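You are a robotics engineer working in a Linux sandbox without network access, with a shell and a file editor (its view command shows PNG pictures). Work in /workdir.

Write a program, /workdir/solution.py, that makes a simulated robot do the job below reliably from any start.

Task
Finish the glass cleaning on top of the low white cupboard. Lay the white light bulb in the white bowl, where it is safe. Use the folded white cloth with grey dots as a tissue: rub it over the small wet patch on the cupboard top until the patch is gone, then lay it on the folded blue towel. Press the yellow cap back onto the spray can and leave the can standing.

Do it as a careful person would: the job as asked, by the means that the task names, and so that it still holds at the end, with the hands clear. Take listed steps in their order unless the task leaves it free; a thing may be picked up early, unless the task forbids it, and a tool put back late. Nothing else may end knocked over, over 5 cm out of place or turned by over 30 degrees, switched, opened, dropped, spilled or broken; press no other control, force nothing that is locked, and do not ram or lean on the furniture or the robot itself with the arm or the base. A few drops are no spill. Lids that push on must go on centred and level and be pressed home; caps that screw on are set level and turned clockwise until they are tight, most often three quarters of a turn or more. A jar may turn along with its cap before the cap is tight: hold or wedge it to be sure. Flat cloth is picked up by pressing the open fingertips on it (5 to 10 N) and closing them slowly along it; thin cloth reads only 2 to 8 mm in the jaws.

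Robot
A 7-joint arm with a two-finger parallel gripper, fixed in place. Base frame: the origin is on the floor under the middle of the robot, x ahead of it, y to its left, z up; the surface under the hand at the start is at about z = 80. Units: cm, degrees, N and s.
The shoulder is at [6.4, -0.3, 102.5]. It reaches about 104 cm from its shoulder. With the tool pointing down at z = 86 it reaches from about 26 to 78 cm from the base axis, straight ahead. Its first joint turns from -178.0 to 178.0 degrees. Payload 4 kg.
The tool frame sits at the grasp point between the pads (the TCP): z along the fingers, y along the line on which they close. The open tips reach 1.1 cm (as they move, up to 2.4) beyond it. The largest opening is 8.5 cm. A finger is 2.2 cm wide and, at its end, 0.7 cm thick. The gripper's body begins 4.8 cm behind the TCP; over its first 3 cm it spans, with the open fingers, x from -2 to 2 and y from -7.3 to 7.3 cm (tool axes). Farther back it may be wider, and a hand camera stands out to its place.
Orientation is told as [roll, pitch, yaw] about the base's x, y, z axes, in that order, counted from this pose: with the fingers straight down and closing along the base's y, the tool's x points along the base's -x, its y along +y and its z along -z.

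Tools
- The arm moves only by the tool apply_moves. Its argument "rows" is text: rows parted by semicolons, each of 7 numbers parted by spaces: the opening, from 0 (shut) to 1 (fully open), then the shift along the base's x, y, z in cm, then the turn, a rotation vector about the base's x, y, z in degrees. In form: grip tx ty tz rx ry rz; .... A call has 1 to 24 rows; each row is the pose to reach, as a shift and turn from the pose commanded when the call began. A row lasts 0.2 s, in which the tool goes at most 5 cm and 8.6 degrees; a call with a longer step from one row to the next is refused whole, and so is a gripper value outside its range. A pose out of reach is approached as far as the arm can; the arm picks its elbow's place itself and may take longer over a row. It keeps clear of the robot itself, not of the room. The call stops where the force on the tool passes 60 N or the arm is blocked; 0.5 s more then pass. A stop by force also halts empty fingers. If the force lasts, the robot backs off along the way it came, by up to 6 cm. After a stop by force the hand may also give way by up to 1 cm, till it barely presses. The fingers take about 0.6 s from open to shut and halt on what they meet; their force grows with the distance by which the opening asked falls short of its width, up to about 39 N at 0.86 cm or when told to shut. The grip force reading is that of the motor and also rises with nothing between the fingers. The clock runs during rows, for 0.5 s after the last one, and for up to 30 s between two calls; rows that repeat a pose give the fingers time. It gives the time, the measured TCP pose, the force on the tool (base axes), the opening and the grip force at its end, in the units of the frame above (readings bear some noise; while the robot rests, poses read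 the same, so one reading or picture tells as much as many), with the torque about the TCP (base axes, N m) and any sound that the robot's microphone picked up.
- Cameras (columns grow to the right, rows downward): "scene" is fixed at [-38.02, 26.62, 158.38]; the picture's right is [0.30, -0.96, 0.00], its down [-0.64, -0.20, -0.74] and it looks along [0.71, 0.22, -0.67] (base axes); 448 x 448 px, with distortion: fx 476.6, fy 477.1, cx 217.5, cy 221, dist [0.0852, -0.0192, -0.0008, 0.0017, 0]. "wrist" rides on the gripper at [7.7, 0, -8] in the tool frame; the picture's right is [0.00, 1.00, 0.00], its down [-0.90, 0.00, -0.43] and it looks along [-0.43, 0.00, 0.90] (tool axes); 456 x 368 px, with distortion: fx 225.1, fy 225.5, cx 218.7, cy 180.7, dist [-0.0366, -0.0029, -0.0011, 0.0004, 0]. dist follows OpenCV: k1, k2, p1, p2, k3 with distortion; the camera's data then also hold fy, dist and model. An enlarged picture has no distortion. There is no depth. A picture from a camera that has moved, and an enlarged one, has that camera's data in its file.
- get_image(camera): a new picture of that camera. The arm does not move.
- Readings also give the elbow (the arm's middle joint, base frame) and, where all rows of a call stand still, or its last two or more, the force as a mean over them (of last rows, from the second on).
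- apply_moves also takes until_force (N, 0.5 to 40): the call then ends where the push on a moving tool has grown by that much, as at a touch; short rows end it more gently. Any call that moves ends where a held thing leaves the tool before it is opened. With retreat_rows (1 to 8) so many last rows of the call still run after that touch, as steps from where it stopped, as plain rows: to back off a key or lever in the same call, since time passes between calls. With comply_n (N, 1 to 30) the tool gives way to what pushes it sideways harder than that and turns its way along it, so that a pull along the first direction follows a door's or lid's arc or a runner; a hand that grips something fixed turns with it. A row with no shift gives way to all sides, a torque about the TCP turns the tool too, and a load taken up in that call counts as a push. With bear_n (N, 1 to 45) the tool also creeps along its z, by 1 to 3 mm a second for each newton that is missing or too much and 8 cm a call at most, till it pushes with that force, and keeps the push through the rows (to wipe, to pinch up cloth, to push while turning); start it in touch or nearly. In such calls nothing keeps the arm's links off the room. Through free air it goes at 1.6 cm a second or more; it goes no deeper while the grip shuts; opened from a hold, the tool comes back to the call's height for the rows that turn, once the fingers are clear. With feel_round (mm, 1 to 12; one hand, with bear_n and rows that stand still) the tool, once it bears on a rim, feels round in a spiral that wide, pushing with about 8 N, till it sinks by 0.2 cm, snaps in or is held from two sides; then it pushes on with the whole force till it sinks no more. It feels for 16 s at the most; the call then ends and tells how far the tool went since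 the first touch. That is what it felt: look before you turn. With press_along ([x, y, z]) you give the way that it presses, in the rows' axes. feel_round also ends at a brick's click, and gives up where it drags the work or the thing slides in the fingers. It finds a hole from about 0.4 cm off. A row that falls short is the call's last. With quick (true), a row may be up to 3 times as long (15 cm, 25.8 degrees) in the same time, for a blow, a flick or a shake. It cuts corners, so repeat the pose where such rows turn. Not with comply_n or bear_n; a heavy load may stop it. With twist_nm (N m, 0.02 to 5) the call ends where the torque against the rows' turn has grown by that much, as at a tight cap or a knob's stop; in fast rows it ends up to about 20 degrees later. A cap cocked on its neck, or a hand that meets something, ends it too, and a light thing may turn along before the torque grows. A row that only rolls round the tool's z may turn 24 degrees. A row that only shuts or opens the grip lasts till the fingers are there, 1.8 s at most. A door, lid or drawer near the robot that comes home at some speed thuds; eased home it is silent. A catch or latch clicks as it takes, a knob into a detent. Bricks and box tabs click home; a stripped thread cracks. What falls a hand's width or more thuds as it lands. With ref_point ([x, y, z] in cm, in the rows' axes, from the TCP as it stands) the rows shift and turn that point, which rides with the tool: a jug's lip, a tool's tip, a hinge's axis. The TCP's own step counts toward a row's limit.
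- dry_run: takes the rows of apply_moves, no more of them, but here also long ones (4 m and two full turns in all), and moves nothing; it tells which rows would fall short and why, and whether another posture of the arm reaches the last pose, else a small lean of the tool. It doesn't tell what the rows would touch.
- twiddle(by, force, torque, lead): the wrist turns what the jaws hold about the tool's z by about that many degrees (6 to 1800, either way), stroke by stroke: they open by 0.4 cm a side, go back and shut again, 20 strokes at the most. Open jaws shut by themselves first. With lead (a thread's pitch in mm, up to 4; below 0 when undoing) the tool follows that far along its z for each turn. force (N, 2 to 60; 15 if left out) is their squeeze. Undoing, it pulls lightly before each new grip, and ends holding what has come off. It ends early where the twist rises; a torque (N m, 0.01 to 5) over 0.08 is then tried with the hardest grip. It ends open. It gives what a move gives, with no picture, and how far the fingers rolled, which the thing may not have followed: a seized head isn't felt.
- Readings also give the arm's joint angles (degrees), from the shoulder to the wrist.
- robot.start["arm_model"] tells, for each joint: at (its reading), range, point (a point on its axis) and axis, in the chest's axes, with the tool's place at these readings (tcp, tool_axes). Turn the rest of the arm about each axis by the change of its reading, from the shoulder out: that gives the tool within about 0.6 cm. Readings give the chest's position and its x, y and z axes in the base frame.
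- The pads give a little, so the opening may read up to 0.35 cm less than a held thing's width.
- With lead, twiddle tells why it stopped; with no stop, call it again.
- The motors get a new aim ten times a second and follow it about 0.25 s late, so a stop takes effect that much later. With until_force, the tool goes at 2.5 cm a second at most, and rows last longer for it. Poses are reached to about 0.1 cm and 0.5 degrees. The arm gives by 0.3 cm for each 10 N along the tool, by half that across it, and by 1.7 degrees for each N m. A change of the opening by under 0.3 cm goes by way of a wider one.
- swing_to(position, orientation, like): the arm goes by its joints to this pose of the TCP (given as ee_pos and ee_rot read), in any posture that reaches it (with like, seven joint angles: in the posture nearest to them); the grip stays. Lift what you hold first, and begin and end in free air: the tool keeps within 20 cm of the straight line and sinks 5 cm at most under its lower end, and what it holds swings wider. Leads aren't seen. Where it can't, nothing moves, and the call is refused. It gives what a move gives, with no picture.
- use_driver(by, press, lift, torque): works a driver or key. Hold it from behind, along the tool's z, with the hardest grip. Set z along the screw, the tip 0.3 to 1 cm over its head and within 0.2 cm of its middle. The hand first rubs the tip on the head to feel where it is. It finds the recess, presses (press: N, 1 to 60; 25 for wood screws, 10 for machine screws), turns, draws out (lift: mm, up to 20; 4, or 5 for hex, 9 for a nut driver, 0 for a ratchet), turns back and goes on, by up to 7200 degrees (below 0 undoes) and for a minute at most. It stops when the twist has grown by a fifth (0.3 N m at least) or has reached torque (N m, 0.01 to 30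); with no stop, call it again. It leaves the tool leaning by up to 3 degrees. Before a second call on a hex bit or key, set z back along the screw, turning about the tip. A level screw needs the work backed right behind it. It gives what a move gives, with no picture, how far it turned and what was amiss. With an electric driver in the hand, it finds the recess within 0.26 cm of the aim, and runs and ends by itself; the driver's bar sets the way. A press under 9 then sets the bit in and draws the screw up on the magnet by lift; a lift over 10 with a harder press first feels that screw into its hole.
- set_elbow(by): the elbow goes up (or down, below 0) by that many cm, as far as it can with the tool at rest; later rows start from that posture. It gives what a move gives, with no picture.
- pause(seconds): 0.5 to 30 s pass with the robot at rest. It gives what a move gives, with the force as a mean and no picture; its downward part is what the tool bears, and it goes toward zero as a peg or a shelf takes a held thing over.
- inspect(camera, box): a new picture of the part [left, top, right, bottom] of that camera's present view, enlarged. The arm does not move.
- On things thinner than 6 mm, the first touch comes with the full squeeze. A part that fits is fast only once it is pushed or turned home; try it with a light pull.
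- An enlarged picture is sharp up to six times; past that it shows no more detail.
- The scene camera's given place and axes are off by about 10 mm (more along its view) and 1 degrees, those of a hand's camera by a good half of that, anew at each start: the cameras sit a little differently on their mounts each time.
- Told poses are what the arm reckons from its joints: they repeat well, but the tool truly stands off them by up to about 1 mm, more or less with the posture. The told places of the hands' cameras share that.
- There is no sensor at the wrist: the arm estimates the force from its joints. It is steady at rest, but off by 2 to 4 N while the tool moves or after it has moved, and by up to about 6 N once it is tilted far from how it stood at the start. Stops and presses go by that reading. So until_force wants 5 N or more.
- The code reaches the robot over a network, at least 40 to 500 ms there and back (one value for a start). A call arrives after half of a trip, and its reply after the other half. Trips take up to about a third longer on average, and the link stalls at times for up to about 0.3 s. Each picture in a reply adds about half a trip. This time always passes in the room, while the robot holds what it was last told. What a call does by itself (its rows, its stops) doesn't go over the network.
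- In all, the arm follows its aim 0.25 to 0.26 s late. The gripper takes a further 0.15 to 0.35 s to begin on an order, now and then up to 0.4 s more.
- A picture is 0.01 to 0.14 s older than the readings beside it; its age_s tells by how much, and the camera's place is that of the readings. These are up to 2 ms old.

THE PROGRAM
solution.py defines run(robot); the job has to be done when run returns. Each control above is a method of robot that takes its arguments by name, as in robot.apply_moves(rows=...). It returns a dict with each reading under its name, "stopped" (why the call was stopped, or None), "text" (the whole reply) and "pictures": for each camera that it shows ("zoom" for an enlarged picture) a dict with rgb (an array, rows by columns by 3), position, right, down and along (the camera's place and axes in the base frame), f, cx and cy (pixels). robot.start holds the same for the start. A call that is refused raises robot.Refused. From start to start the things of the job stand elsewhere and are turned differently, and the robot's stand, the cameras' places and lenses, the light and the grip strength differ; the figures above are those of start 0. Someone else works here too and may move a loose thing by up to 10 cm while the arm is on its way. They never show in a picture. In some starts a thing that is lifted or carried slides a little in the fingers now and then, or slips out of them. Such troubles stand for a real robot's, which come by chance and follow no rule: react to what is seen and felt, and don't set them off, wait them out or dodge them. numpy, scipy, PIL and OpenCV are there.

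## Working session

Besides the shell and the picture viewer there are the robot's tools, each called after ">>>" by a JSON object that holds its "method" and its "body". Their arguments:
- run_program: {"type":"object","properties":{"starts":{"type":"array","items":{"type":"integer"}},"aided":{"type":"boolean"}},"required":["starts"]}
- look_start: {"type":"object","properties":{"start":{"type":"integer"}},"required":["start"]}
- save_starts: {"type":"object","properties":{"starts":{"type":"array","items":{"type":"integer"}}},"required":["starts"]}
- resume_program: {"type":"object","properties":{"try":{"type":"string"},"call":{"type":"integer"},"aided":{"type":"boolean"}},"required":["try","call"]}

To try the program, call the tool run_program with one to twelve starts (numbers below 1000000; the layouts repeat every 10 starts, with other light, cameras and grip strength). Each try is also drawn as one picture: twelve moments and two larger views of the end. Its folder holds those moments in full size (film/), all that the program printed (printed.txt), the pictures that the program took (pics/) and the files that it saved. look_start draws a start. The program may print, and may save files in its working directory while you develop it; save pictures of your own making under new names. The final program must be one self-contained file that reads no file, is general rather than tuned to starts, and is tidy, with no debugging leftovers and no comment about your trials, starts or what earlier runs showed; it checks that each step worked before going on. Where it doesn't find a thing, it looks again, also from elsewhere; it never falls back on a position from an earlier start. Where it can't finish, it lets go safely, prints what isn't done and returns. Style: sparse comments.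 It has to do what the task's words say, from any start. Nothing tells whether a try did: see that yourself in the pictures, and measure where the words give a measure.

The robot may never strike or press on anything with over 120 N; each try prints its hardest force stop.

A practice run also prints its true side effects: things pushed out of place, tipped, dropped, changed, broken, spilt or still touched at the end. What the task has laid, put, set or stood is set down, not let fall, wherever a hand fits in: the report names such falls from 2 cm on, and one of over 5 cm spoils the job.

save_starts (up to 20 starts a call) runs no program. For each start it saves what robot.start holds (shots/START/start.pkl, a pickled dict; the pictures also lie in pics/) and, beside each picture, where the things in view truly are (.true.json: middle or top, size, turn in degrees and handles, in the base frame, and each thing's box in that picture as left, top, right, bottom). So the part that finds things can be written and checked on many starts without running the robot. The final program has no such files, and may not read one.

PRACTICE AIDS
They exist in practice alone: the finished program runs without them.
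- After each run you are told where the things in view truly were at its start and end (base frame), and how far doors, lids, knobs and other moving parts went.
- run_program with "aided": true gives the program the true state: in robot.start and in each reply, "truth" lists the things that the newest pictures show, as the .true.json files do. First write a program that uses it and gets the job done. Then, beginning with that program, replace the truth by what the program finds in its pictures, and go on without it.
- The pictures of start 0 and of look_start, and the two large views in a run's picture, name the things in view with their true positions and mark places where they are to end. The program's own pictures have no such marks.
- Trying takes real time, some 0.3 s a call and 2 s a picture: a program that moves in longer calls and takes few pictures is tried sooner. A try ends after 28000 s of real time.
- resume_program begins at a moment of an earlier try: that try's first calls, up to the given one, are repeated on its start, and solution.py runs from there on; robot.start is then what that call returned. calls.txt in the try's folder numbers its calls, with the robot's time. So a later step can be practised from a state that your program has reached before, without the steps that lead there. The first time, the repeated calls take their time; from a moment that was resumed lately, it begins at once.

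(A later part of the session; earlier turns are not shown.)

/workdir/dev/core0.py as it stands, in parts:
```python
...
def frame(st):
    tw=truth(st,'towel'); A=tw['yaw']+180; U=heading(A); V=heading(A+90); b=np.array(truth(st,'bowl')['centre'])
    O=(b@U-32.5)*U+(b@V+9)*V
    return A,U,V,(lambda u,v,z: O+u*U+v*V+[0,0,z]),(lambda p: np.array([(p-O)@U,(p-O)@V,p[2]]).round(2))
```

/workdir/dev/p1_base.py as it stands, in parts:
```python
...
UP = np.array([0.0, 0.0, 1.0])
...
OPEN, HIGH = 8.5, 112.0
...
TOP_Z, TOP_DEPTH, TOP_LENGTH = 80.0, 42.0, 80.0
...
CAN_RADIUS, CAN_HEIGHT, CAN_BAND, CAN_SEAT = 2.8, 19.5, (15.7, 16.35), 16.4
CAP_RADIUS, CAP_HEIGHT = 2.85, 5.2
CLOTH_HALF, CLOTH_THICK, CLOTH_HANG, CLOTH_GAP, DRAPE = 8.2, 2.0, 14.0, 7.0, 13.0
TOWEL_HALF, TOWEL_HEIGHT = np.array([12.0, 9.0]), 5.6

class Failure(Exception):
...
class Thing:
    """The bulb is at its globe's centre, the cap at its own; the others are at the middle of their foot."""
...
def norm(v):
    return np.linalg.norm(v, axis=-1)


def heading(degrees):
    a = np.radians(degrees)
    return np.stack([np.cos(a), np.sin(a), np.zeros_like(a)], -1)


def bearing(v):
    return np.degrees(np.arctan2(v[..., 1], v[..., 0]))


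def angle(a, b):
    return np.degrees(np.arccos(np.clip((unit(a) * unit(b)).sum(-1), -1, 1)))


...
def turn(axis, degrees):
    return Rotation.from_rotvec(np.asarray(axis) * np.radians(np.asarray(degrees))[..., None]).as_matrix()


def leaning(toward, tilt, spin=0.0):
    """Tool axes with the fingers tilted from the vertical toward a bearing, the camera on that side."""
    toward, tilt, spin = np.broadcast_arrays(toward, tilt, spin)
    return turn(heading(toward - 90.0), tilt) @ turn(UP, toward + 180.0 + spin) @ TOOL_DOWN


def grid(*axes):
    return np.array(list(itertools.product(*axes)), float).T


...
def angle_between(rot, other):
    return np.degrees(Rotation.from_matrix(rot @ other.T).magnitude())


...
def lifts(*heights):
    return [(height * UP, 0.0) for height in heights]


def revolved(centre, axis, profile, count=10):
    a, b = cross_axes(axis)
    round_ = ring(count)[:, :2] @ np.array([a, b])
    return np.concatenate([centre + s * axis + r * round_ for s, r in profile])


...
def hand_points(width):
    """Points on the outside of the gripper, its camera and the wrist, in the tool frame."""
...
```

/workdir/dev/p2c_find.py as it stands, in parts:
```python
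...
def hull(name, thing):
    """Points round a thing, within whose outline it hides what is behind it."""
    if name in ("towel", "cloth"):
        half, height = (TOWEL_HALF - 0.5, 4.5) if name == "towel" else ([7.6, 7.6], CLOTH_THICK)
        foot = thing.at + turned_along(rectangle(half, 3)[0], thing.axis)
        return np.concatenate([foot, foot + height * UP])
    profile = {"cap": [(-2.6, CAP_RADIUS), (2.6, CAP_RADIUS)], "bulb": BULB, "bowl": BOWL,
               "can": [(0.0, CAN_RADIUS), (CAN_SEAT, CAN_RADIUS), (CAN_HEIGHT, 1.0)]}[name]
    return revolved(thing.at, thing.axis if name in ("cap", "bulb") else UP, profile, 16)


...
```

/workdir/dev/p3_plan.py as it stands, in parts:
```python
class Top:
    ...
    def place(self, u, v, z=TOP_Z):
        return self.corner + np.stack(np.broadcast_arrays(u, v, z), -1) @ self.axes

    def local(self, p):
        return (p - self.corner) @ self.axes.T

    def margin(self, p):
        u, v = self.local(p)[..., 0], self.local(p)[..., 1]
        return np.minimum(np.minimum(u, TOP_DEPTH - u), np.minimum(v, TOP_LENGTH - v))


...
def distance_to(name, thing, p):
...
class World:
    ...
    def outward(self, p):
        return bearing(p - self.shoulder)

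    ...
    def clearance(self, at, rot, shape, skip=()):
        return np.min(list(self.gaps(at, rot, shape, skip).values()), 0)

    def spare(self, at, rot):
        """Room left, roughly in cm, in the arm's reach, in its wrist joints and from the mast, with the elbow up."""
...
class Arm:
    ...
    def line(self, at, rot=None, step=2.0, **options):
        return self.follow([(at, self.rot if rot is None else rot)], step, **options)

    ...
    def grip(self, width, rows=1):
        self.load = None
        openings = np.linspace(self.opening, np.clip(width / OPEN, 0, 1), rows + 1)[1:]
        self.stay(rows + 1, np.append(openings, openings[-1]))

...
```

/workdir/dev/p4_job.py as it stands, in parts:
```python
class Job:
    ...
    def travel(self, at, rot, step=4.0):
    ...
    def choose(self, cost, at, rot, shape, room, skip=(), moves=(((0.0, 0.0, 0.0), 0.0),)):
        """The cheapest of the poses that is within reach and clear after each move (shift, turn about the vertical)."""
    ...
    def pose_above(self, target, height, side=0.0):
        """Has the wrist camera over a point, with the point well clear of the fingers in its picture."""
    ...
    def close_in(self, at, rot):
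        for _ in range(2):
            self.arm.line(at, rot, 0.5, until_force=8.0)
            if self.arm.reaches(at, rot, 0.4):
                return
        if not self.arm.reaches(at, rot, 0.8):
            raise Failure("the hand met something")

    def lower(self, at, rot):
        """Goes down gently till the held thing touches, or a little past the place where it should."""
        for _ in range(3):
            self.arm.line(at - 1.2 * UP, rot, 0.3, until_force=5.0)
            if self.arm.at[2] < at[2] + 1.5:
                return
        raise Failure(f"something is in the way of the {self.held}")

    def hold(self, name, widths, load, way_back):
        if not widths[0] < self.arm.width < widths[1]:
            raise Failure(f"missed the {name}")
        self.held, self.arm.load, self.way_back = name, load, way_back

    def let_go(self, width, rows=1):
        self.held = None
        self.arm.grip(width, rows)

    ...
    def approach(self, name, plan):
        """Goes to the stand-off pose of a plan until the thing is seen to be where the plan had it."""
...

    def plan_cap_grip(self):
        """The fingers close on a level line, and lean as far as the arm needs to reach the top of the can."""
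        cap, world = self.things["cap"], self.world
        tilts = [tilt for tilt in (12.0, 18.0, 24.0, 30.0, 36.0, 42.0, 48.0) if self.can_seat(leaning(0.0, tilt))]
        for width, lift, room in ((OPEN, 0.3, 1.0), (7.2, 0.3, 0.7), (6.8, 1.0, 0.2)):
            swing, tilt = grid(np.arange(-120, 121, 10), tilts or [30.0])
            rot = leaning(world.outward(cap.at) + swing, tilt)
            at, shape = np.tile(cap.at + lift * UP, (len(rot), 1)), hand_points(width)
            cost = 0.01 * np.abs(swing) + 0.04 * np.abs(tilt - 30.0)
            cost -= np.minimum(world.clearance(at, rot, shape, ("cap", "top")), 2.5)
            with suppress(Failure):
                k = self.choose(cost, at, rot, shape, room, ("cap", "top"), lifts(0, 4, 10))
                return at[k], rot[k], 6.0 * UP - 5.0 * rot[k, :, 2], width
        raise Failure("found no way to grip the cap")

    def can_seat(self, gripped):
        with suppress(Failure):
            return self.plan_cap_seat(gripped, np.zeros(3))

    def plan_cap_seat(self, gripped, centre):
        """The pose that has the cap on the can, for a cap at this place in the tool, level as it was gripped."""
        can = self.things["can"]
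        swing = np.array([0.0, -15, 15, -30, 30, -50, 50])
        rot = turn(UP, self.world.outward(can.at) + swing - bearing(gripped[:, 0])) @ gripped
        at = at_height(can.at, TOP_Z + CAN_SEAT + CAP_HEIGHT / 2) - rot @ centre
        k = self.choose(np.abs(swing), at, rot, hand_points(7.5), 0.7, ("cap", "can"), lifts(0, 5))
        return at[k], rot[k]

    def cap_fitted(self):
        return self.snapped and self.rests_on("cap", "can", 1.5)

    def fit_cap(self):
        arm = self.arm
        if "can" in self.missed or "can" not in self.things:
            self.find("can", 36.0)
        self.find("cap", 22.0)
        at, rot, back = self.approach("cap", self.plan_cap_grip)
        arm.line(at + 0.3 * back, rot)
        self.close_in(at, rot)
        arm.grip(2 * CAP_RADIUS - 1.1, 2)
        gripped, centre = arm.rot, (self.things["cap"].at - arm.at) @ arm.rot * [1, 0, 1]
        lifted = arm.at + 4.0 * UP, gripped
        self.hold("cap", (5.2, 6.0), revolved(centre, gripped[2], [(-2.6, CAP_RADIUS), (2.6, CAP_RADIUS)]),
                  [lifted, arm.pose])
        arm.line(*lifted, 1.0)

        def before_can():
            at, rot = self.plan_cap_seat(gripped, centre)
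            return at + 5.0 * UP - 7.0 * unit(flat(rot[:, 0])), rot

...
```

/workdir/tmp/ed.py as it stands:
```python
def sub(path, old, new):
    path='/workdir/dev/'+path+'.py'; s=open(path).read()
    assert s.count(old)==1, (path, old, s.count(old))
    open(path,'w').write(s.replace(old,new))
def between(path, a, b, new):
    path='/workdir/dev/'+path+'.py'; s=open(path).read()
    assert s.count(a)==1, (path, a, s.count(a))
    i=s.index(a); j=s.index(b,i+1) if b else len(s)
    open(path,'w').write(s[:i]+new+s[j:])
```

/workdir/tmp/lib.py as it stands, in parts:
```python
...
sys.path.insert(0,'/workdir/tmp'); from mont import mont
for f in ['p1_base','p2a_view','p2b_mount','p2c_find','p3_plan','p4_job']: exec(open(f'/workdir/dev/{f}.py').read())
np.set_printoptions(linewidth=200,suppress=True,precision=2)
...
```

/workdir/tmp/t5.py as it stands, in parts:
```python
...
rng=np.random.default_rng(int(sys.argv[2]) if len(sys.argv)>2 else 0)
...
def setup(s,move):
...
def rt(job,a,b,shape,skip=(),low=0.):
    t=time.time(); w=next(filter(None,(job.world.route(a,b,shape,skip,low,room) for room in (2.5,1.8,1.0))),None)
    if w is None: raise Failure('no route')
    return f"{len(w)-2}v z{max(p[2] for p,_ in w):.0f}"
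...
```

View /workdir/tmp/a.png

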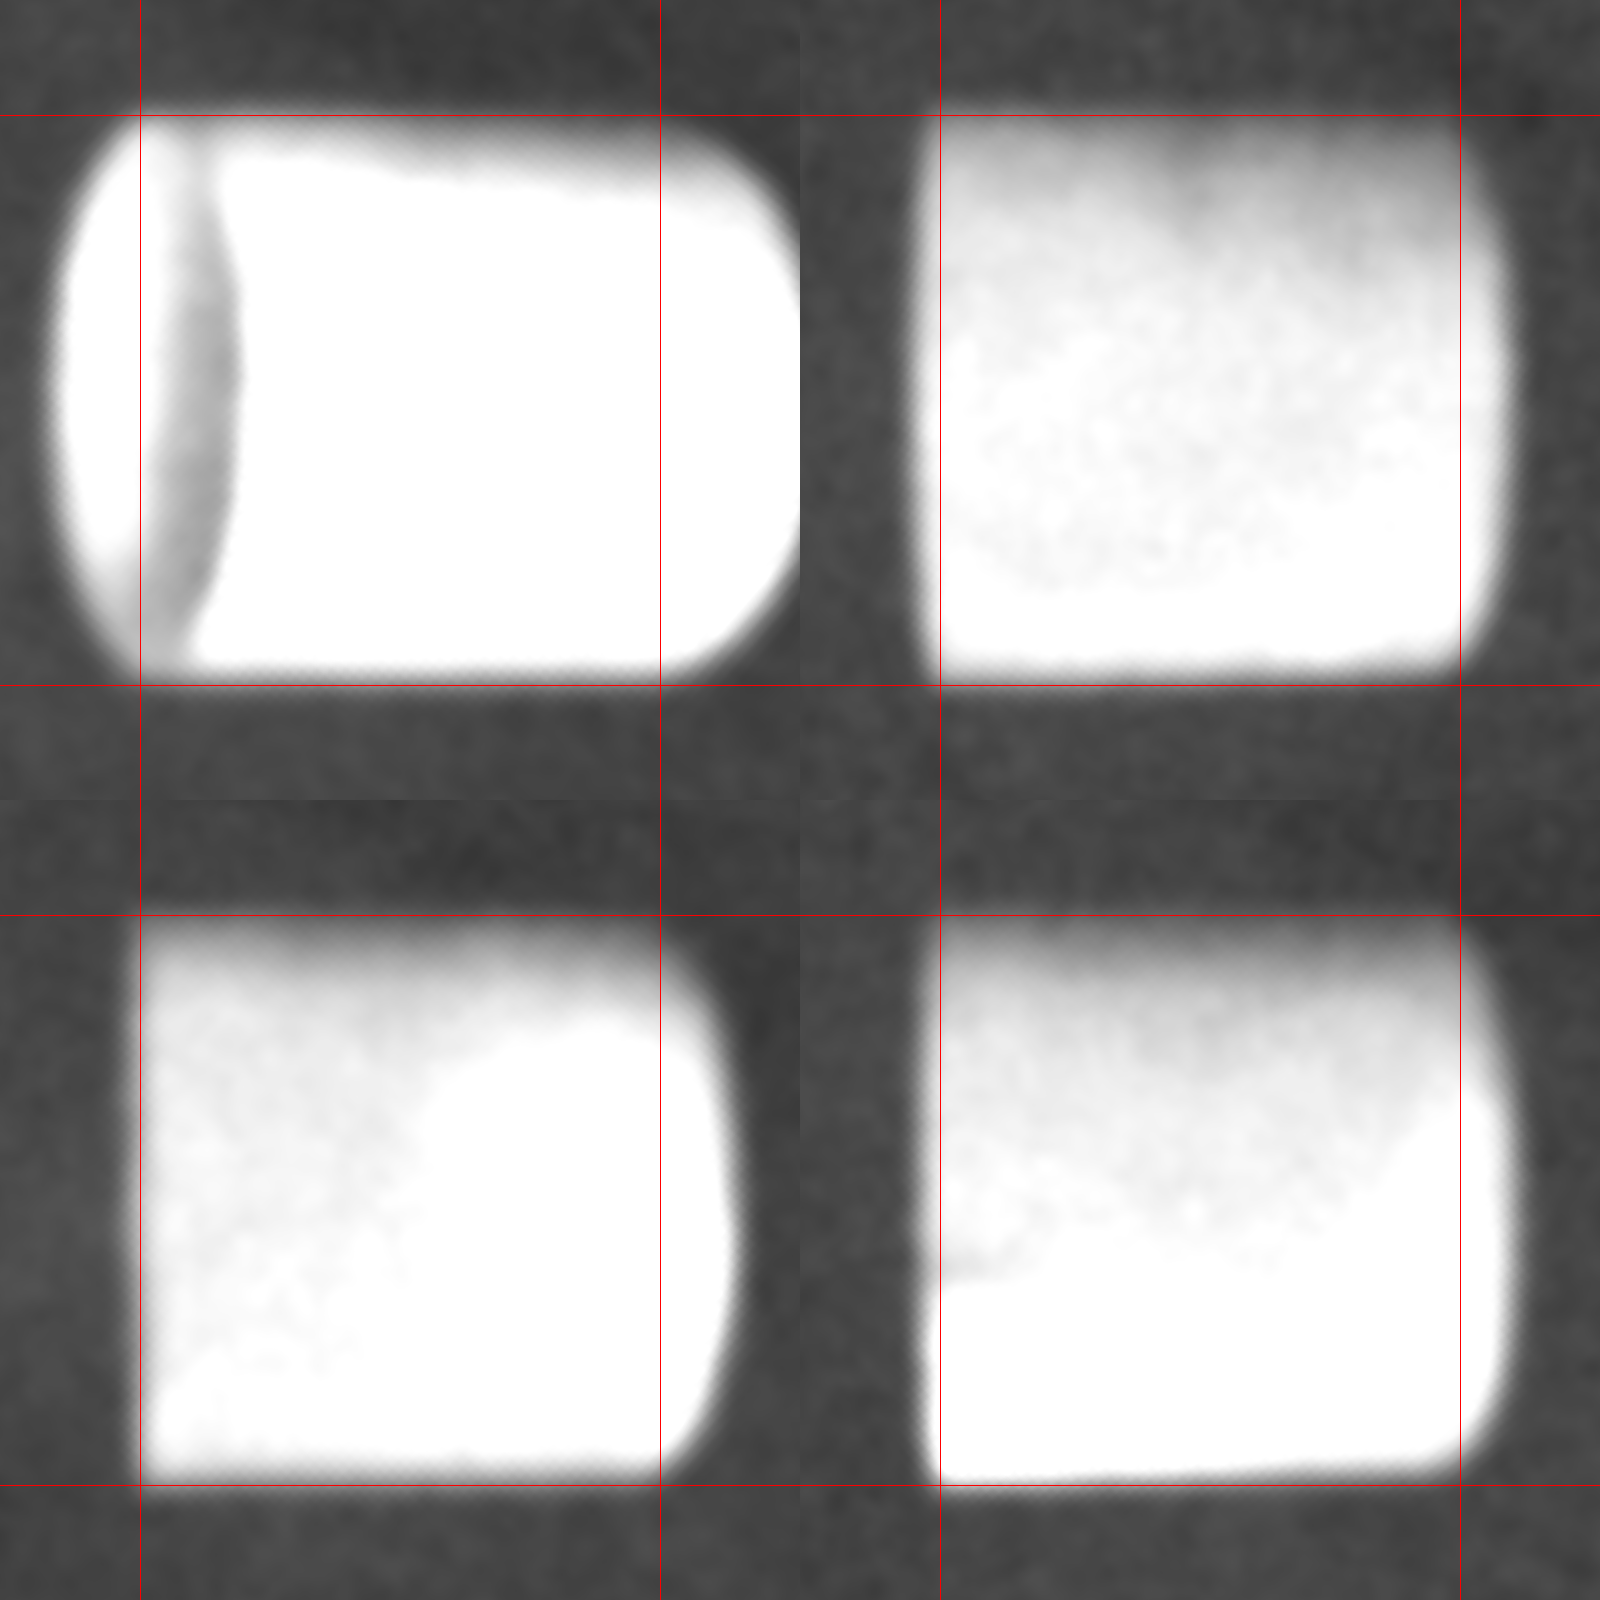

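```bash
cd /workdir && export OMP_NUM_THREADS=1 && cat > tmp/e.py <<'E'
exec(open('/workdir/tmp/ed.py').read())
between('p4_job','    def plan_cap_grip(self):','    def can_seat(','''    def plan_cap_grip(self):
        """The fingers close on a level line. They lean as the can or, for a fallen cap, its standing up needs it."""
        cap, world = self.things["cap"], self.world
        if cap.axis[2] > 0.5:
            tilts = [tilt for tilt in range(12, 49, 6) if self.can_seat(leaning(0.0, tilt))]
            swing, tilt = grid(np.arange(-120, 121, 10), tilts or [30.0])
            rot, cost = leaning(world.outward(cap.at) + swing, tilt), 0.01 * np.abs(swing) + 0.04 * np.abs(tilt - 30.0)
        else:
            swing, tilt, flip = grid(np.arange(0, 360, 15 if cap.axis[2] < -0.5 else 90), np.arange(0, 56, 5), [0, 180])
            rot = leaning(bearing(cap.axis) + swing, tilt, flip)
            cost = 0.1 * np.maximum(tilt, angle(-rot[:, :, 2], cap.axis)) - 0.2 * np.minimum(world.spare(cap.at, rot), 5.0)
        for width, lift, room in ((OPEN, 0.3, 1.0), (7.2, 0.3, 0.7), (6.8, 1.0, 0.2)):
            at, shape = np.tile(cap.at + lift * UP, (len(rot), 1)), hand_points(width)
            gaps = world.gaps(at, rot, shape, ("cap",))
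            penalty = 100.0 * (gaps.pop("top") < 0.4) - np.minimum(np.min(list(gaps.values()), 0), 2.5)
            with suppress(Failure):
                k = self.choose(cost + penalty, at, rot, shape, room, ("cap", "top"), lifts(0, 4, 10))
                if penalty[k] < 50.0:
                    return at[k], rot[k], 6.0 * UP - 5.0 * rot[k, :, 2], width
        raise Failure("found no way to grip the cap")

    def grip_cap(self):
        """Lifts the cap; returns its centre and axis in the tool frame."""
        arm = self.arm
        at, rot, back = self.approach("cap", self.plan_cap_grip)
        arm.line(at + 0.3 * back, rot)
        self.close_in(at, rot)
        arm.grip(2 * CAP_RADIUS - 1.3, 2)
        centre, axis = (self.things["cap"].at - arm.at) @ arm.rot * [1, 0, 1], self.things["cap"].axis @ arm.rot
        lifted = arm.at + 4.0 * UP, arm.rot
        self.hold("cap", (4.9, 6.0), revolved(centre, axis, CAP), [lifted, arm.pose])
        arm.line(*lifted, 1.0)
        return centre, axis

    def plan_cap_rest(self, centre, axis, goal=UP):
        """A pose that stands the held cap in a free spot or, failing that, lays it there crosswise to the arm."""
        arm, world = self.arm, self.world
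        u, v, swing, pitch = grid(np.arange(10, 35, 4), np.arange(34, 71, 6), np.arange(-180, 180, 20), [-90, 0, 90])
        spot, rot = world.top.place(u, v, TOP_Z + CAP_HEIGHT / 2), turn(UP, swing) @ turn(arm.rot[:, 1], pitch) @ arm.rot
        ends = rot @ axis
        lying = np.abs(ends[:, 2]) < 0.5
        room = world.clearance(spot, rot, np.zeros((1, 3)), ("cap", "top", "handles"))
        at = spot + 0.2 * lying[:, None] * UP - rot @ centre
        cost = (-30.0 * ends @ goal + 10.0 * lying * np.abs((ends * heading(world.outward(spot))).sum(1)) - np.minimum(room, 12.0)
                + 0.15 * norm(at - arm.at) + 0.03 * angle_between(rot, arm.rot) - np.minimum(world.spare(at, rot), 4.0))
        fine = (rot[:, 2, 2] < -0.45) & (room > 5.5)
        k = self.choose(cost[fine], at[fine], rot[fine], hand_points(7.2), 0.3, ("cap",), lifts(0, 4, 10))
        return at[fine][k], rot[fine][k]

    def turn_cap(self, goal=UP):
        arm = self.arm
        centre, axis = self.grip_cap()
        at, rot = self.plan_cap_rest(centre, axis, goal)
        self.travel(at + 4.0 * UP, rot)
        self.lower(at, rot)
        self.let_go(7.2, 2)
        self.things["cap"] = Thing(at + rot @ centre, rot @ axis)
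        arm.line(arm.at + 4.0 * UP - 5.0 * rot[:, 2], step=1.0)

''')
between('p4_job','''        at, rot, back = self.approach("cap", self.plan_cap_grip)
        arm.line(at + 0.3 * back, rot)
        self.close_in(at, rot)
        arm.grip(2 * CAP_RADIUS - 1.1, 2)''','        def before_can','''        centre, gripped = self.grip_cap()[0], arm.rot

''')
sub('p1_base','CAP_RADIUS, CAP_HEIGHT = 2.85, 5.2\n','CAP_RADIUS, CAP_HEIGHT = 2.85, 5.2\nCAP = [(-CAP_HEIGHT / 2, CAP_RADIUS), (CAP_HEIGHT / 2, CAP_RADIUS)]\n')
sub('p2c_find','{"cap": [(-2.6, CAP_RADIUS), (2.6, CAP_RADIUS)], "bulb"','{"cap": CAP, "bulb"')
E
python tmp/e.py; cat tmp/t5.py
```

```text
exec(open('/workdir/tmp/lib.py').read())
NAMES = {'light bulb':'bulb','serving bowl':'bowl','folded cleaning cloth':'cloth','folded hand towel':'towel','furniture polish can':'can','lid':'cap'}
rng=np.random.default_rng(int(sys.argv[2]) if len(sys.argv)>2 else 0)
WHO=sys.argv[3].split(',') if len(sys.argv)>3 else ['bulb','bulb','can','cap','bowl']
def setup(s,move):
    st=pickle.load(open(f'shots/{s}/start.pkl','rb')); tr={NAMES[t['name']]:t for t in json.load(open(f'shots/{s}/pics/000_scene.true.json'))['things'] if t['name'] in NAMES}
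    job=Job(NS(start=st,Refused=Exception)); job.world.top=top=true_top(tr)
    for n,t in tr.items(): job.things[n]=true_thing(n,t)
    job.things['cap']=Thing(top.place(32.9,36,82.6)); note=''
    if move:
        name=rng.choice(WHO); th=job.things[name]
        for _ in range(200):
            at=th.at+rng.uniform(3,10)*heading(rng.uniform(0,360)); axis=turn(UP,rng.uniform(-30,30))@th.axis
            pts={'bulb':lambda:revolved(at,axis,BULB),'can':lambda:at+UP*3+2.8*ring(12),'cap':lambda:at+2.85*ring(12),'bowl':lambda:np.concatenate([at+UP*h+r*ring(24) for h,r in BOWL])}[name]()
            if top.margin(pts).min()>(-.9 if name=="bowl" else 0.5) and min(distance_to(n,t,pts).min() for n,t in job.things.items() if n!=name)>1.0: break
        else: at,axis=th.at,th.axis
        job.things[name]=Thing(at,axis); note=f'{name}->{top.local(at)[:2].round(1)}'
    return job,note
def rt(job,a,b,shape,skip=(),low=0.):
    t=time.time(); w=next(filter(None,(job.world.route(a,b,shape,skip,low,room) for room in (2.5,1.8,1.0))),None)
    if w is None: raise Failure('no route')
    return f"{len(w)-2}v z{max(p[2] for p,_ in w):.0f}"
for k in range(int(sys.argv[1])):
    s=k%10; job,note=setup(s,k>=10); top=job.world.top; out=[]; W=job.world
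    try:
        b=job.things['bulb']; look=job.pose_above(b.at,22.); t=time.time()
        at,rot,back,w=job.plan_bulb_grip(); g=W.gaps(at[None],rot[None],hand_points(w),('bulb',)); u=g.pop('top')[0]
        out.append('%.1fs tilt %.0f w%.1f skew %.0f off %s room %.1f under %.1f'%(time.time()-t,angle(rot[:,2],-UP),w,90-angle(rot[:,1],b.axis),((at-b.at)@rot)[1:],min(g.values())[0],u)); out.append(rt(job,look,(at+back,rot),hand_points(w)))
        job.arm.at,job.arm.rot=at,rot; c=(b.at-at)@rot*[1,0,1]; ax=b.axis@rot
        a2,r2=job.plan_bulb_rest(c,ax); out.append('slope %.0f'%(90-angle(r2@ax,UP)))
        out.append(rt(job,(at+1.5*UP+0.1*back,rot),(a2+9*UP,r2),np.concatenate([hand_points(5.8),revolved(c,ax,BULB)]),('bulb',),1.0))
    except Failure as e: out.append('BULB FAIL '+str(e)+str(top.local(b.at).round(1)))
    job.things['bulb']=Thing(job.things['bowl'].at+4*UP,heading(0.))
    try:
        cap=job.things['cap']; look=job.pose_above(cap.at,22.)
        at,rot,back,w=job.plan_cap_grip(); out.append('| cap tilt %.0f w%.1f swing %.0f'%(angle(rot[:,2],-UP),w,bearing(rot[:,0])-W.outward(at))); out.append(rt(job,look,(at+back,rot),hand_points(w)))
        c=(cap.at-at)@rot; load=revolved(c,rot[2],[(-2.6,CAP_RADIUS),(2.6,CAP_RADIUS)]); a2,r2=job.plan_cap_seat(rot,c)
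        out.append(rt(job,(at+4*UP,rot),(a2+5*UP-7*unit(flat(r2[:,0])),r2),np.concatenate([hand_points(5.6),load]),('cap',),1.0))
    except Failure as e: out.append('CAP FAIL '+str(e)+str(top.local(job.things['can'].at).round(1)))
    print(s,note,'  '.join(out),flush=True)
```

```bash
cd /workdir && export OMP_NUM_THREADS=1 && cat > tmp/t6.py <<'E'
exec(open('/workdir/tmp/t5.py').read().split('for k in range(int(sys.argv[1]))')[0])
for k in range(int(sys.argv[1])):
    s=k%10; job,note=setup(s,False); top=job.world.top; W=job.world; out=[]
    job.things['bulb']=Thing(job.things['bowl'].at+4*UP,heading(0.)); job.things['cloth']=Thing(job.things['towel'].at+5.6*UP,heading(0.))
    while True:
        axis=-UP if rng.random()<0.2 else heading(rng.uniform(0,360)); at=top.place(min(rng.normal(30,9),39.8),rng.normal(45,10),82.7); pts=revolved(at,axis,CAP)
        if top.local(pts)[:,0].max()<43 and top.margin(at)>1 and min(distance_to(n,t,pts).min() for n,t in job.things.items() if n!='cap')>0.1: break
    job.things['cap']=Thing(at,axis); t=time.time()
    try:
        for _ in range(4):
            cap=job.things['cap']; out.append('%s %s'%(top.local(cap.at)[:2].round(0),'UP' if cap.axis[2]>.5 else 'inv' if cap.axis[2]<-.5 else '%.0f'%((bearing(cap.axis)-W.outward(cap.at))%360)))
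            look=job.pose_above(cap.at,22.); job.arm.at,job.arm.rot=look
            at,rot,back,w=job.plan_cap_grip(); out.append('t%.0f w%.1f'%(angle(rot[:,2],-UP),w)); out.append(rt(job,look,(at+back,rot),hand_points(w)))
            if cap.axis[2]>.5: break
            job.arm.at,job.arm.rot=at+4*UP,rot; c=(cap.at-at)@rot; ax=cap.axis@rot
            a2,r2=job.plan_cap_rest(c,ax); out.append('-> t%.0f turn %.0f'%(angle(r2[:,2],-UP),angle_between(r2,rot)))
            out.append(rt(job,(at+4*UP,rot),(a2+4*UP,r2),np.concatenate([hand_points(5.6),revolved(c,ax,CAP)]),('cap',),1.0)+' |')
            job.things['cap']=Thing(a2+r2@c,r2@ax)
        else: out.append('LOOP')
    except Failure as e: out.append('FAIL '+str(e)+' can'+str(top.local(job.things['can'].at)[:2].round(1)))
    print(s,'%.0fs'%(time.time()-t),' '.join(out),flush=True)
E
python tmp/t6.py 60 1
```

```text
0 0s [33. 32.] 285 t10 w8.5 0v z94 -> t10 turn 0 0v z87 | [30. 40.] 277 t20 w8.5 0v z94 -> t20 turn 0 0v z87 | [30. 40.] 277 t20 w8.5 0v z94 -> t20 turn 0 0v z87 | [30. 40.] 277 t20 w8.5 0v z94 -> t20 turn 0 0v z87 | LOOP
1 1s [26. 51.] 210 t35 w8.5 1v z95 -> t35 turn 40 1v z88 | [30. 64.] 243 t25 w8.5 0v z94 -> t25 turn 20 0v z87 | [30. 64.] 263 t20 w8.5 0v z94 -> t20 turn 0 0v z87 | [30. 64.] 263 t20 w8.5 0v z94 -> t20 turn 0 0v z87 | LOOP
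2 1s [27. 37.] inv t55 w8.5 0v z94 -> t35 turn 90 0v z87 | [18. 46.] 90 t45 w8.5 1v z94 -> t45 turn 90 0v z87 | [18. 46.] UP t30 w8.5 0v z94
3 1s [28. 58.] 189 t15 w8.5 1v z95 -> t15 turn 80 1v z87 | [18. 58.] 264 t20 w8.5 0v z94 -> t20 turn 0 0v z87 | [18. 58.] 264 t20 w8.5 0v z94 -> t20 turn 0 0v z87 | [18. 58.] 264 t20 w8.5 0v z94 -> t20 turn 0 0v z87 | LOOP
4 0s [13. 43.] 314 t30 w8.5 0v z94 -> t60 turn 97 0v z87 | [18. 58.] UP t30 w8.5 0v z94
5 2s [32. 66.] 337 t25 w8.5 1v z95 -> t25 turn 120 1v z87 | [14. 64.] 89 t25 w8.5 1v z94 -> t25 turn 0 0v z87 | [18. 64.] 91 t30 w8.5 0v z94 -> t30 turn 0 0v z87 | [18. 64.] 91 t30 w8.5 0v z94 -> t30 turn 0 0v z87 | LOOP
6 0s [31. 33.] inv t55 w8.5 0v z94 -> t35 turn 90 0v z87 | [30. 40.] 87 t40 w8.5 0v z94 -> t50 turn 92 0v z87 | [22. 46.] UP t30 w8.5 0v z94
7 0s [21. 44.] 24 t15 w8.5 0v z94 -> t15 turn 60 0v z87 | [18. 46.] 81 t45 w8.5 0v z94 -> t45 turn 90 0v z87 | [18. 46.] UP t30 w8.5 0v z94
8 1s [25. 51.] 195 t25 w8.5 2v z95 -> t25 turn 100 0v z87 | [14. 52.] 88 t30 w8.5 0v z94 -> t30 turn 0 0v z87 | [14. 46.] 94 t35 w8.5 0v z94 -> t35 turn 0 0v z87 | [14. 46.] 94 t35 w8.5 0v z94 -> t35 turn 0 0v z87 | LOOP
9 0s [23. 52.] 255 t45 w8.5 0v z94 -> t45 turn 0 0v z87 | [18. 58.] 248 t45 w8.5 0v z94 -> t45 turn 92 0v z87 | [14. 58.] UP t30 w8.5 0v z94
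0 0s [38. 34.] inv t50 w8.5 0v z94 -> t40 turn 104 0v z87 | [30. 40.] 85 t15 w8.5 0v z94 -> t15 turn 0 0v z87 | [30. 40.] 85 t15 w8.5 0v z94 -> t15 turn 0 0v z87 | [30. 40.] 85 t15 w8.5 0v z94 -> t15 turn 0 0v z87 | LOOP
1 0s [19. 42.] 247 t35 w8.5 0v z94 -> t55 turn 126 1v z87 | [10. 46.] UP t30 w8.5 0v z94
2 1s [32. 35.] inv t55 w8.5 0v z94 -> t35 turn 90 0v z87 | [18. 46.] 90 t45 w8.5 1v z94 -> t45 turn 90 0v z87 | [18. 46.] UP t30 w8.5 0v z94
3 1s [32. 57.] 268 t20 w8.5 1v z95 -> t20 turn 0 0v z87 | [26. 64.] 262 t20 w8.5 0v z94 -> t20 turn 0 0v z87 | [26. 64.] 262 t20 w8.5 0v z94 -> t20 turn 0 0v z87 | [26. 64.] 262 t20 w8.5 0v z94 -> t20 turn 0 0v z87 | LOOP
4 1s [17. 44.] 300 t40 w8.5 1v z94 -> t50 turn 92 1v z87 | [18. 52.] UP t30 w8.5 0v z94
5 1s [32. 29.] 35 t20 w7.2 0v z94 -> t20 turn 100 2v z88 | [14. 46.] 274 t45 w8.5 0v z94 -> t45 turn 104 0v z87 | [14. 46.] UP t30 w8.5 0v z94
6 0s [36. 39.] 322 t10 w8.5 0v z94 -> t10 turn 40 0v z87 | [22. 46.] 272 t45 w8.5 0v z94 -> t45 turn 97 0v z87 | [22. 46.] UP t30 w8.5 0v z94
7 0s [34. 54.] 42 t30 w6.8 0v z94 -> t30 turn 60 0v z88 | [30. 64.] 94 t20 w8.5 0v z94 -> t20 turn 0 0v z87 | [26. 64.] 92 t15 w8.5 0v z94 -> t15 turn 0 0v z87 | [22. 64.] 90 t10 w8.5 0v z94 -> t10 turn 0 0v z87 | LOOP
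8 9s [28. 56.] 284 t10 w8.5 2v z96 -> t10 turn 0 0v z87 | [18. 64.] 273 t35 w8.5 0v z94 -> t35 turn 0 0v z87 | [14. 64.] 270 t40 w8.5 0v z94 -> t50 turn 139 FAIL no route can[29.3 44.5]
9 0s [29. 45.] inv t55 w8.5 0v z94 -> t35 turn 92 0v z87 | [18. 46.] 265 t45 w8.5 0v z94 -> t45 turn 90 0v z87 | [18. 46.] UP t30 w8.5 0v z94
0 0s [24. 54.] 157 t45 w8.5 0v z94 -> t45 turn 104 0v z87 | [14. 58.] UP t30 w8.5 0v z94
1 0s [16. 63.] inv t55 w8.5 0v z94 -> t35 turn 92 0v z87 | [18. 58.] 268 t20 w8.5 0v z94 -> t20 turn 0 0v z87 | [18. 58.] 268 t20 w8.5 0v z94 -> t20 turn 0 0v z87 | [18. 58.] 268 t20 w8.5 0v z94 -> t20 turn 0 0v z87 | LOOP
2 1s [31. 43.] 319 t15 w8.5 0v z94 -> t15 turn 140 2v z88 | [18. 46.] 91 t45 w8.5 1v z94 -> t45 turn 90 0v z87 | [18. 46.] UP t30 w8.5 0v z94
3 7s [30. 38.] 341 t35 w8.5 0v z94 -> t35 turn 60 FAIL no route can[27.2 45.9]
4 1s [36. 60.] 130 t45 w8.5 0v z94 -> t45 turn 114 2v z88 | [26. 58.] UP t30 w8.5 0v z94
5 0s [36. 70.] 50 t50 w8.5 0v z94 -> t50 turn 20 0v z87 | [30. 70.] 67 t30 w8.5 0v z94 -> t30 turn 20 0v z87 | [30. 70.] 87 t30 w8.5 0v z94 -> t30 turn 0 0v z87 | [30. 70.] 87 t30 w8.5 0v z94 -> t30 turn 0 0v z87 | LOOP
6 0s [19. 51.] inv t55 w8.5 0v z94 -> t35 turn 90 0v z87 | [18. 46.] 272 t45 w8.5 0v z94 -> t45 turn 92 0v z87 | [18. 46.] UP t30 w8.5 0v z94
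7 0s [27. 50.] 40 t20 w8.5 0v z94 -> t20 turn 120 0v z87 | [14. 52.] 273 t45 w8.5 0v z94 -> t45 turn 92 0v z87 | [18. 46.] UP t30 w8.5 0v z94
8 8s [28. 37.] 223 t20 w8.5 1v z94 -> t20 turn 60 1v z88 | [14. 46.] 267 t45 w8.5 0v z94 -> t45 turn 139 FAIL no route can[29.3 44.5]
9 0s [30. 34.] 239 t30 w8.5 0v z94 -> t60 turn 126 0v z87 | [10. 46.] UP t30 w8.5 0v z94
0 1s [30. 44.] 8 t15 w8.5 1v z94 -> t15 turn 80 1v z88 | [26. 40.] 90 t40 w8.5 0v z94 -> t50 turn 92 0v z87 | [14. 46.] UP t30 w8.5 0v z94
1 7s [20. 53.] inv t50 w8.5 0v z94 -> t40 turn 139 FAIL no route can[30.4 48.7]
2 0s [22. 41.] 236 t30 w8.5 0v z94 -> t30 turn 40 0v z87 | [18. 46.] 270 t45 w8.5 0v z94 -> t45 turn 92 0v z87 | [18. 46.] UP t30 w8.5 0v z94
3 8s [28. 39.] 183 t25 w8.5 2v z96 -> t25 turn 100 4v z87 | [10. 46.] 268 t45 w8.5 0v z94 -> t45 turn 139 FAIL no route can[27.2 45.9]
4 0s [36. 65.] 302 t35 w8.5 0v z94 -> t35 turn 20 0v z87 | [22. 64.] 275 t30 w8.5 0v z94 -> t60 turn 97 0v z87 | [10. 64.] UP t30 w8.5 0v z94
5 0s [29. 44.] 62 t5 w8.5 0v z94 -> t5 turn 20 0v z87 | [30. 40.] 86 t20 w8.5 0v z94 -> t20 turn 0 0v z87 | [30. 40.] 86 t20 w8.5 0v z94 -> t20 turn 0 0v z87 | [30. 40.] 86 t20 w8.5 0v z94 -> t20 turn 0 0v z87 | LOOP
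6 0s [19. 51.] 26 t15 w8.5 0v z94 -> t15 turn 60 0v z87 | [18. 46.] 90 t45 w8.5 0v z94 -> t45 turn 90 0v z87 | [18. 46.] UP t30 w8.5 0v z94
7 1s [31. 36.] 266 t30 w8.5 0v z94 -> t30 turn 20 1v z87 | [22. 52.] 270 t45 w8.5 0v z94 -> t45 turn 104 0v z87 | [22. 52.] UP t30 w8.5 0v z94
8 1s [38. 34.] 37 t35 w6.8 0v z94 -> t35 turn 80 3v z89 | [14. 52.] 91 t30 w8.5 0v z94 -> t30 turn 0 0v z87 | [14. 52.] 91 t30 w8.5 0v z94 -> t30 turn 0 0v z87 | [14. 52.] 91 t30 w8.5 0v z94 -> t30 turn 0 0v z87 | LOOP
9 0s [16. 47.] 201 t45 w8.5 0v z94 -> t45 turn 104 0v z87 | [18. 46.] UP t30 w8.5 0v z94
0 1s [40. 55.] inv FAIL found no way to grip the cap can[29.7 53.7]
1 0s [15. 56.] 324 t10 w8.5 0v z94 -> t10 turn 60 1v z87 | [14. 52.] 266 t45 w8.5 0v z94 -> t45 turn 92 0v z87 | [14. 46.] UP t30 w8.5 0v z94
2 7s [20. 63.] 197 t45 w8.5 0v z94 -> t45 turn 139 FAIL no route can[34.5 51.4]
3 6s [33. 38.] 152 t35 w8.5 0v z94 -> t35 turn 40 3v z88 | [30. 70.] 90 t35 w8.5 0v z94 -> t35 turn 0 0v z87 | [30. 70.] 90 t35 w8.5 0v z94 -> t35 turn 0 0v z87 | [30. 70.] 90 t35 w8.5 0v z94 -> t35 turn 0 0v z87 | LOOP
4 0s [24. 43.] 165 t45 w8.5 0v z94 -> t45 turn 114 1v z87 | [18. 52.] UP t30 w8.5 0v z94
5 6s [29. 33.] inv t30 w8.5 0v z94 -> t60 turn 114 FAIL no route can[32.  54.1]
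6 0s [28. 42.] inv t55 w8.5 0v z94 -> t35 turn 92 0v z87 | [22. 46.] 89 t45 w8.5 0v z94 -> t45 turn 90 0v z87 | [22. 46.] UP t30 w8.5 0v z94
7 1s [24. 40.] inv t55 w8.5 0v z94 -> t35 turn 92 0v z87 | [14. 52.] 90 t40 w8.5 1v z94 -> t50 turn 90 0v z87 | [14. 52.] UP t30 w8.5 0v z94
8 1s [35. 34.] inv t35 w8.5 0v z94 -> t35 turn 0 0v z87 | [34. 34.] inv t30 w8.5 0v z94 -> t30 turn 0 0v z87 | [34. 34.] inv t30 w8.5 0v z94 -> t30 turn 0 0v z87 | [34. 34.] inv t30 w8.5 0v z94 -> t30 turn 0 0v z87 | LOOP
9 1s [34. 41.] 328 t35 w8.5 0v z94 -> t35 turn 40 3v z90 | [30. 70.] 266 t20 w8.5 0v z94 -> t20 turn 0 0v z87 | [30. 70.] 266 t20 w8.5 0v z94 -> t20 turn 0 0v z87 | [30. 70.] 266 t20 w8.5 0v z94 -> t20 turn 0 0v z87 | LOOP
0 0s [32. 31.] 282 t15 w8.5 0v z94 -> t15 turn 0 0v z87 | [30. 40.] 273 t25 w8.5 0v z94 -> t25 turn 0 0v z87 | [30. 40.] 273 t25 w8.5 0v z94 -> t25 turn 0 0v z87 | [30. 40.] 273 t25 w8.5 0v z94 -> t25 turn 0 0v z87 | LOOP
1 1s [20. 46.] 322 t30 w8.5 0v z94 -> t30 turn 40 1v z88 | [26. 64.] 271 t15 w8.5 0v z94 -> t15 turn 0 0v z87 | [26. 64.] 271 t15 w8.5 0v z94 -> t15 turn 0 0v z87 | [26. 64.] 271 t15 w8.5 0v z94 -> t15 turn 0 0v z87 | LOOP
2 1s [16. 63.] 13 t10 w8.5 0v z94 -> t10 turn 100 0v z87 | [14. 64.] 272 t35 w8.5 0v z94 -> t35 turn 0 0v z87 | [14. 64.] 272 t35 w8.5 0v z94 -> t35 turn 0 0v z87 | [14. 64.] 272 t35 w8.5 0v z94 -> t35 turn 0 0v z87 | LOOP
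3 1s [36. 41.] 152 t55 w7.2 0v z94 -> t55 turn 20 7v z93 | [26. 64.] 113 t25 w8.5 0v z94 -> t25 turn 20 0v z87 | [22. 64.] 91 t15 w8.5 0v z94 -> t15 turn 0 0v z87 | [22. 64.] 91 t15 w8.5 0v z94 -> t15 turn 0 0v z87 | LOOP
4 1s [29. 47.] 29 t35 w8.5 2v z95 -> t35 turn 100 0v z87 | [10. 46.] 279 t45 w8.5 0v z94 -> t45 turn 90 0v z87 | [18. 52.] UP t30 w8.5 0v z94
5 0s [36. 40.] inv t55 w8.5 0v z94 -> t35 turn 104 0v z87 | [30. 40.] 87 t20 w8.5 0v z94 -> t20 turn 0 0v z87 | [30. 40.] 87 t20 w8.5 0v z94 -> t20 turn 0 0v z87 | [30. 40.] 87 t20 w8.5 0v z94 -> t20 turn 0 0v z87 | LOOP
6 0s [34. 43.] 254 t45 w8.5 0v z94 -> t45 turn 92 1v z87 | [30. 40.] UP t30 w8.5 0v z94
7 0s [14. 35.] 319 t15 w8.5 0v z94 -> t15 turn 40 0v z87 | [18. 46.] 270 t45 w8.5 0v z94 -> t45 turn 92 0v z87 | [18. 46.] UP t30 w8.5 0v z94
8 1s [25. 39.] 250 t20 w8.5 1v z94 -> t20 turn 40 1v z87 | [14. 52.] 272 t25 w8.5 0v z94 -> t25 turn 0 0v z87 | [14. 52.] 272 t25 w8.5 0v z94 -> t25 turn 0 0v z87 | [14. 52.] 272 t25 w8.5 0v z94 -> t25 turn 0 0v z87 | LOOP
9 1s [38. 41.] inv t50 w8.5 1v z94 -> t40 turn 114 0v z87 | [30. 40.] 85 t15 w8.5 0v z94 -> t15 turn 0 0v z87 | [30. 40.] 85 t15 w8.5 0v z94 -> t15 turn 0 0v z87 | [30. 40.] 85 t15 w8.5 0v z94 -> t15 turn 0 0v z87 | LOOP
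```

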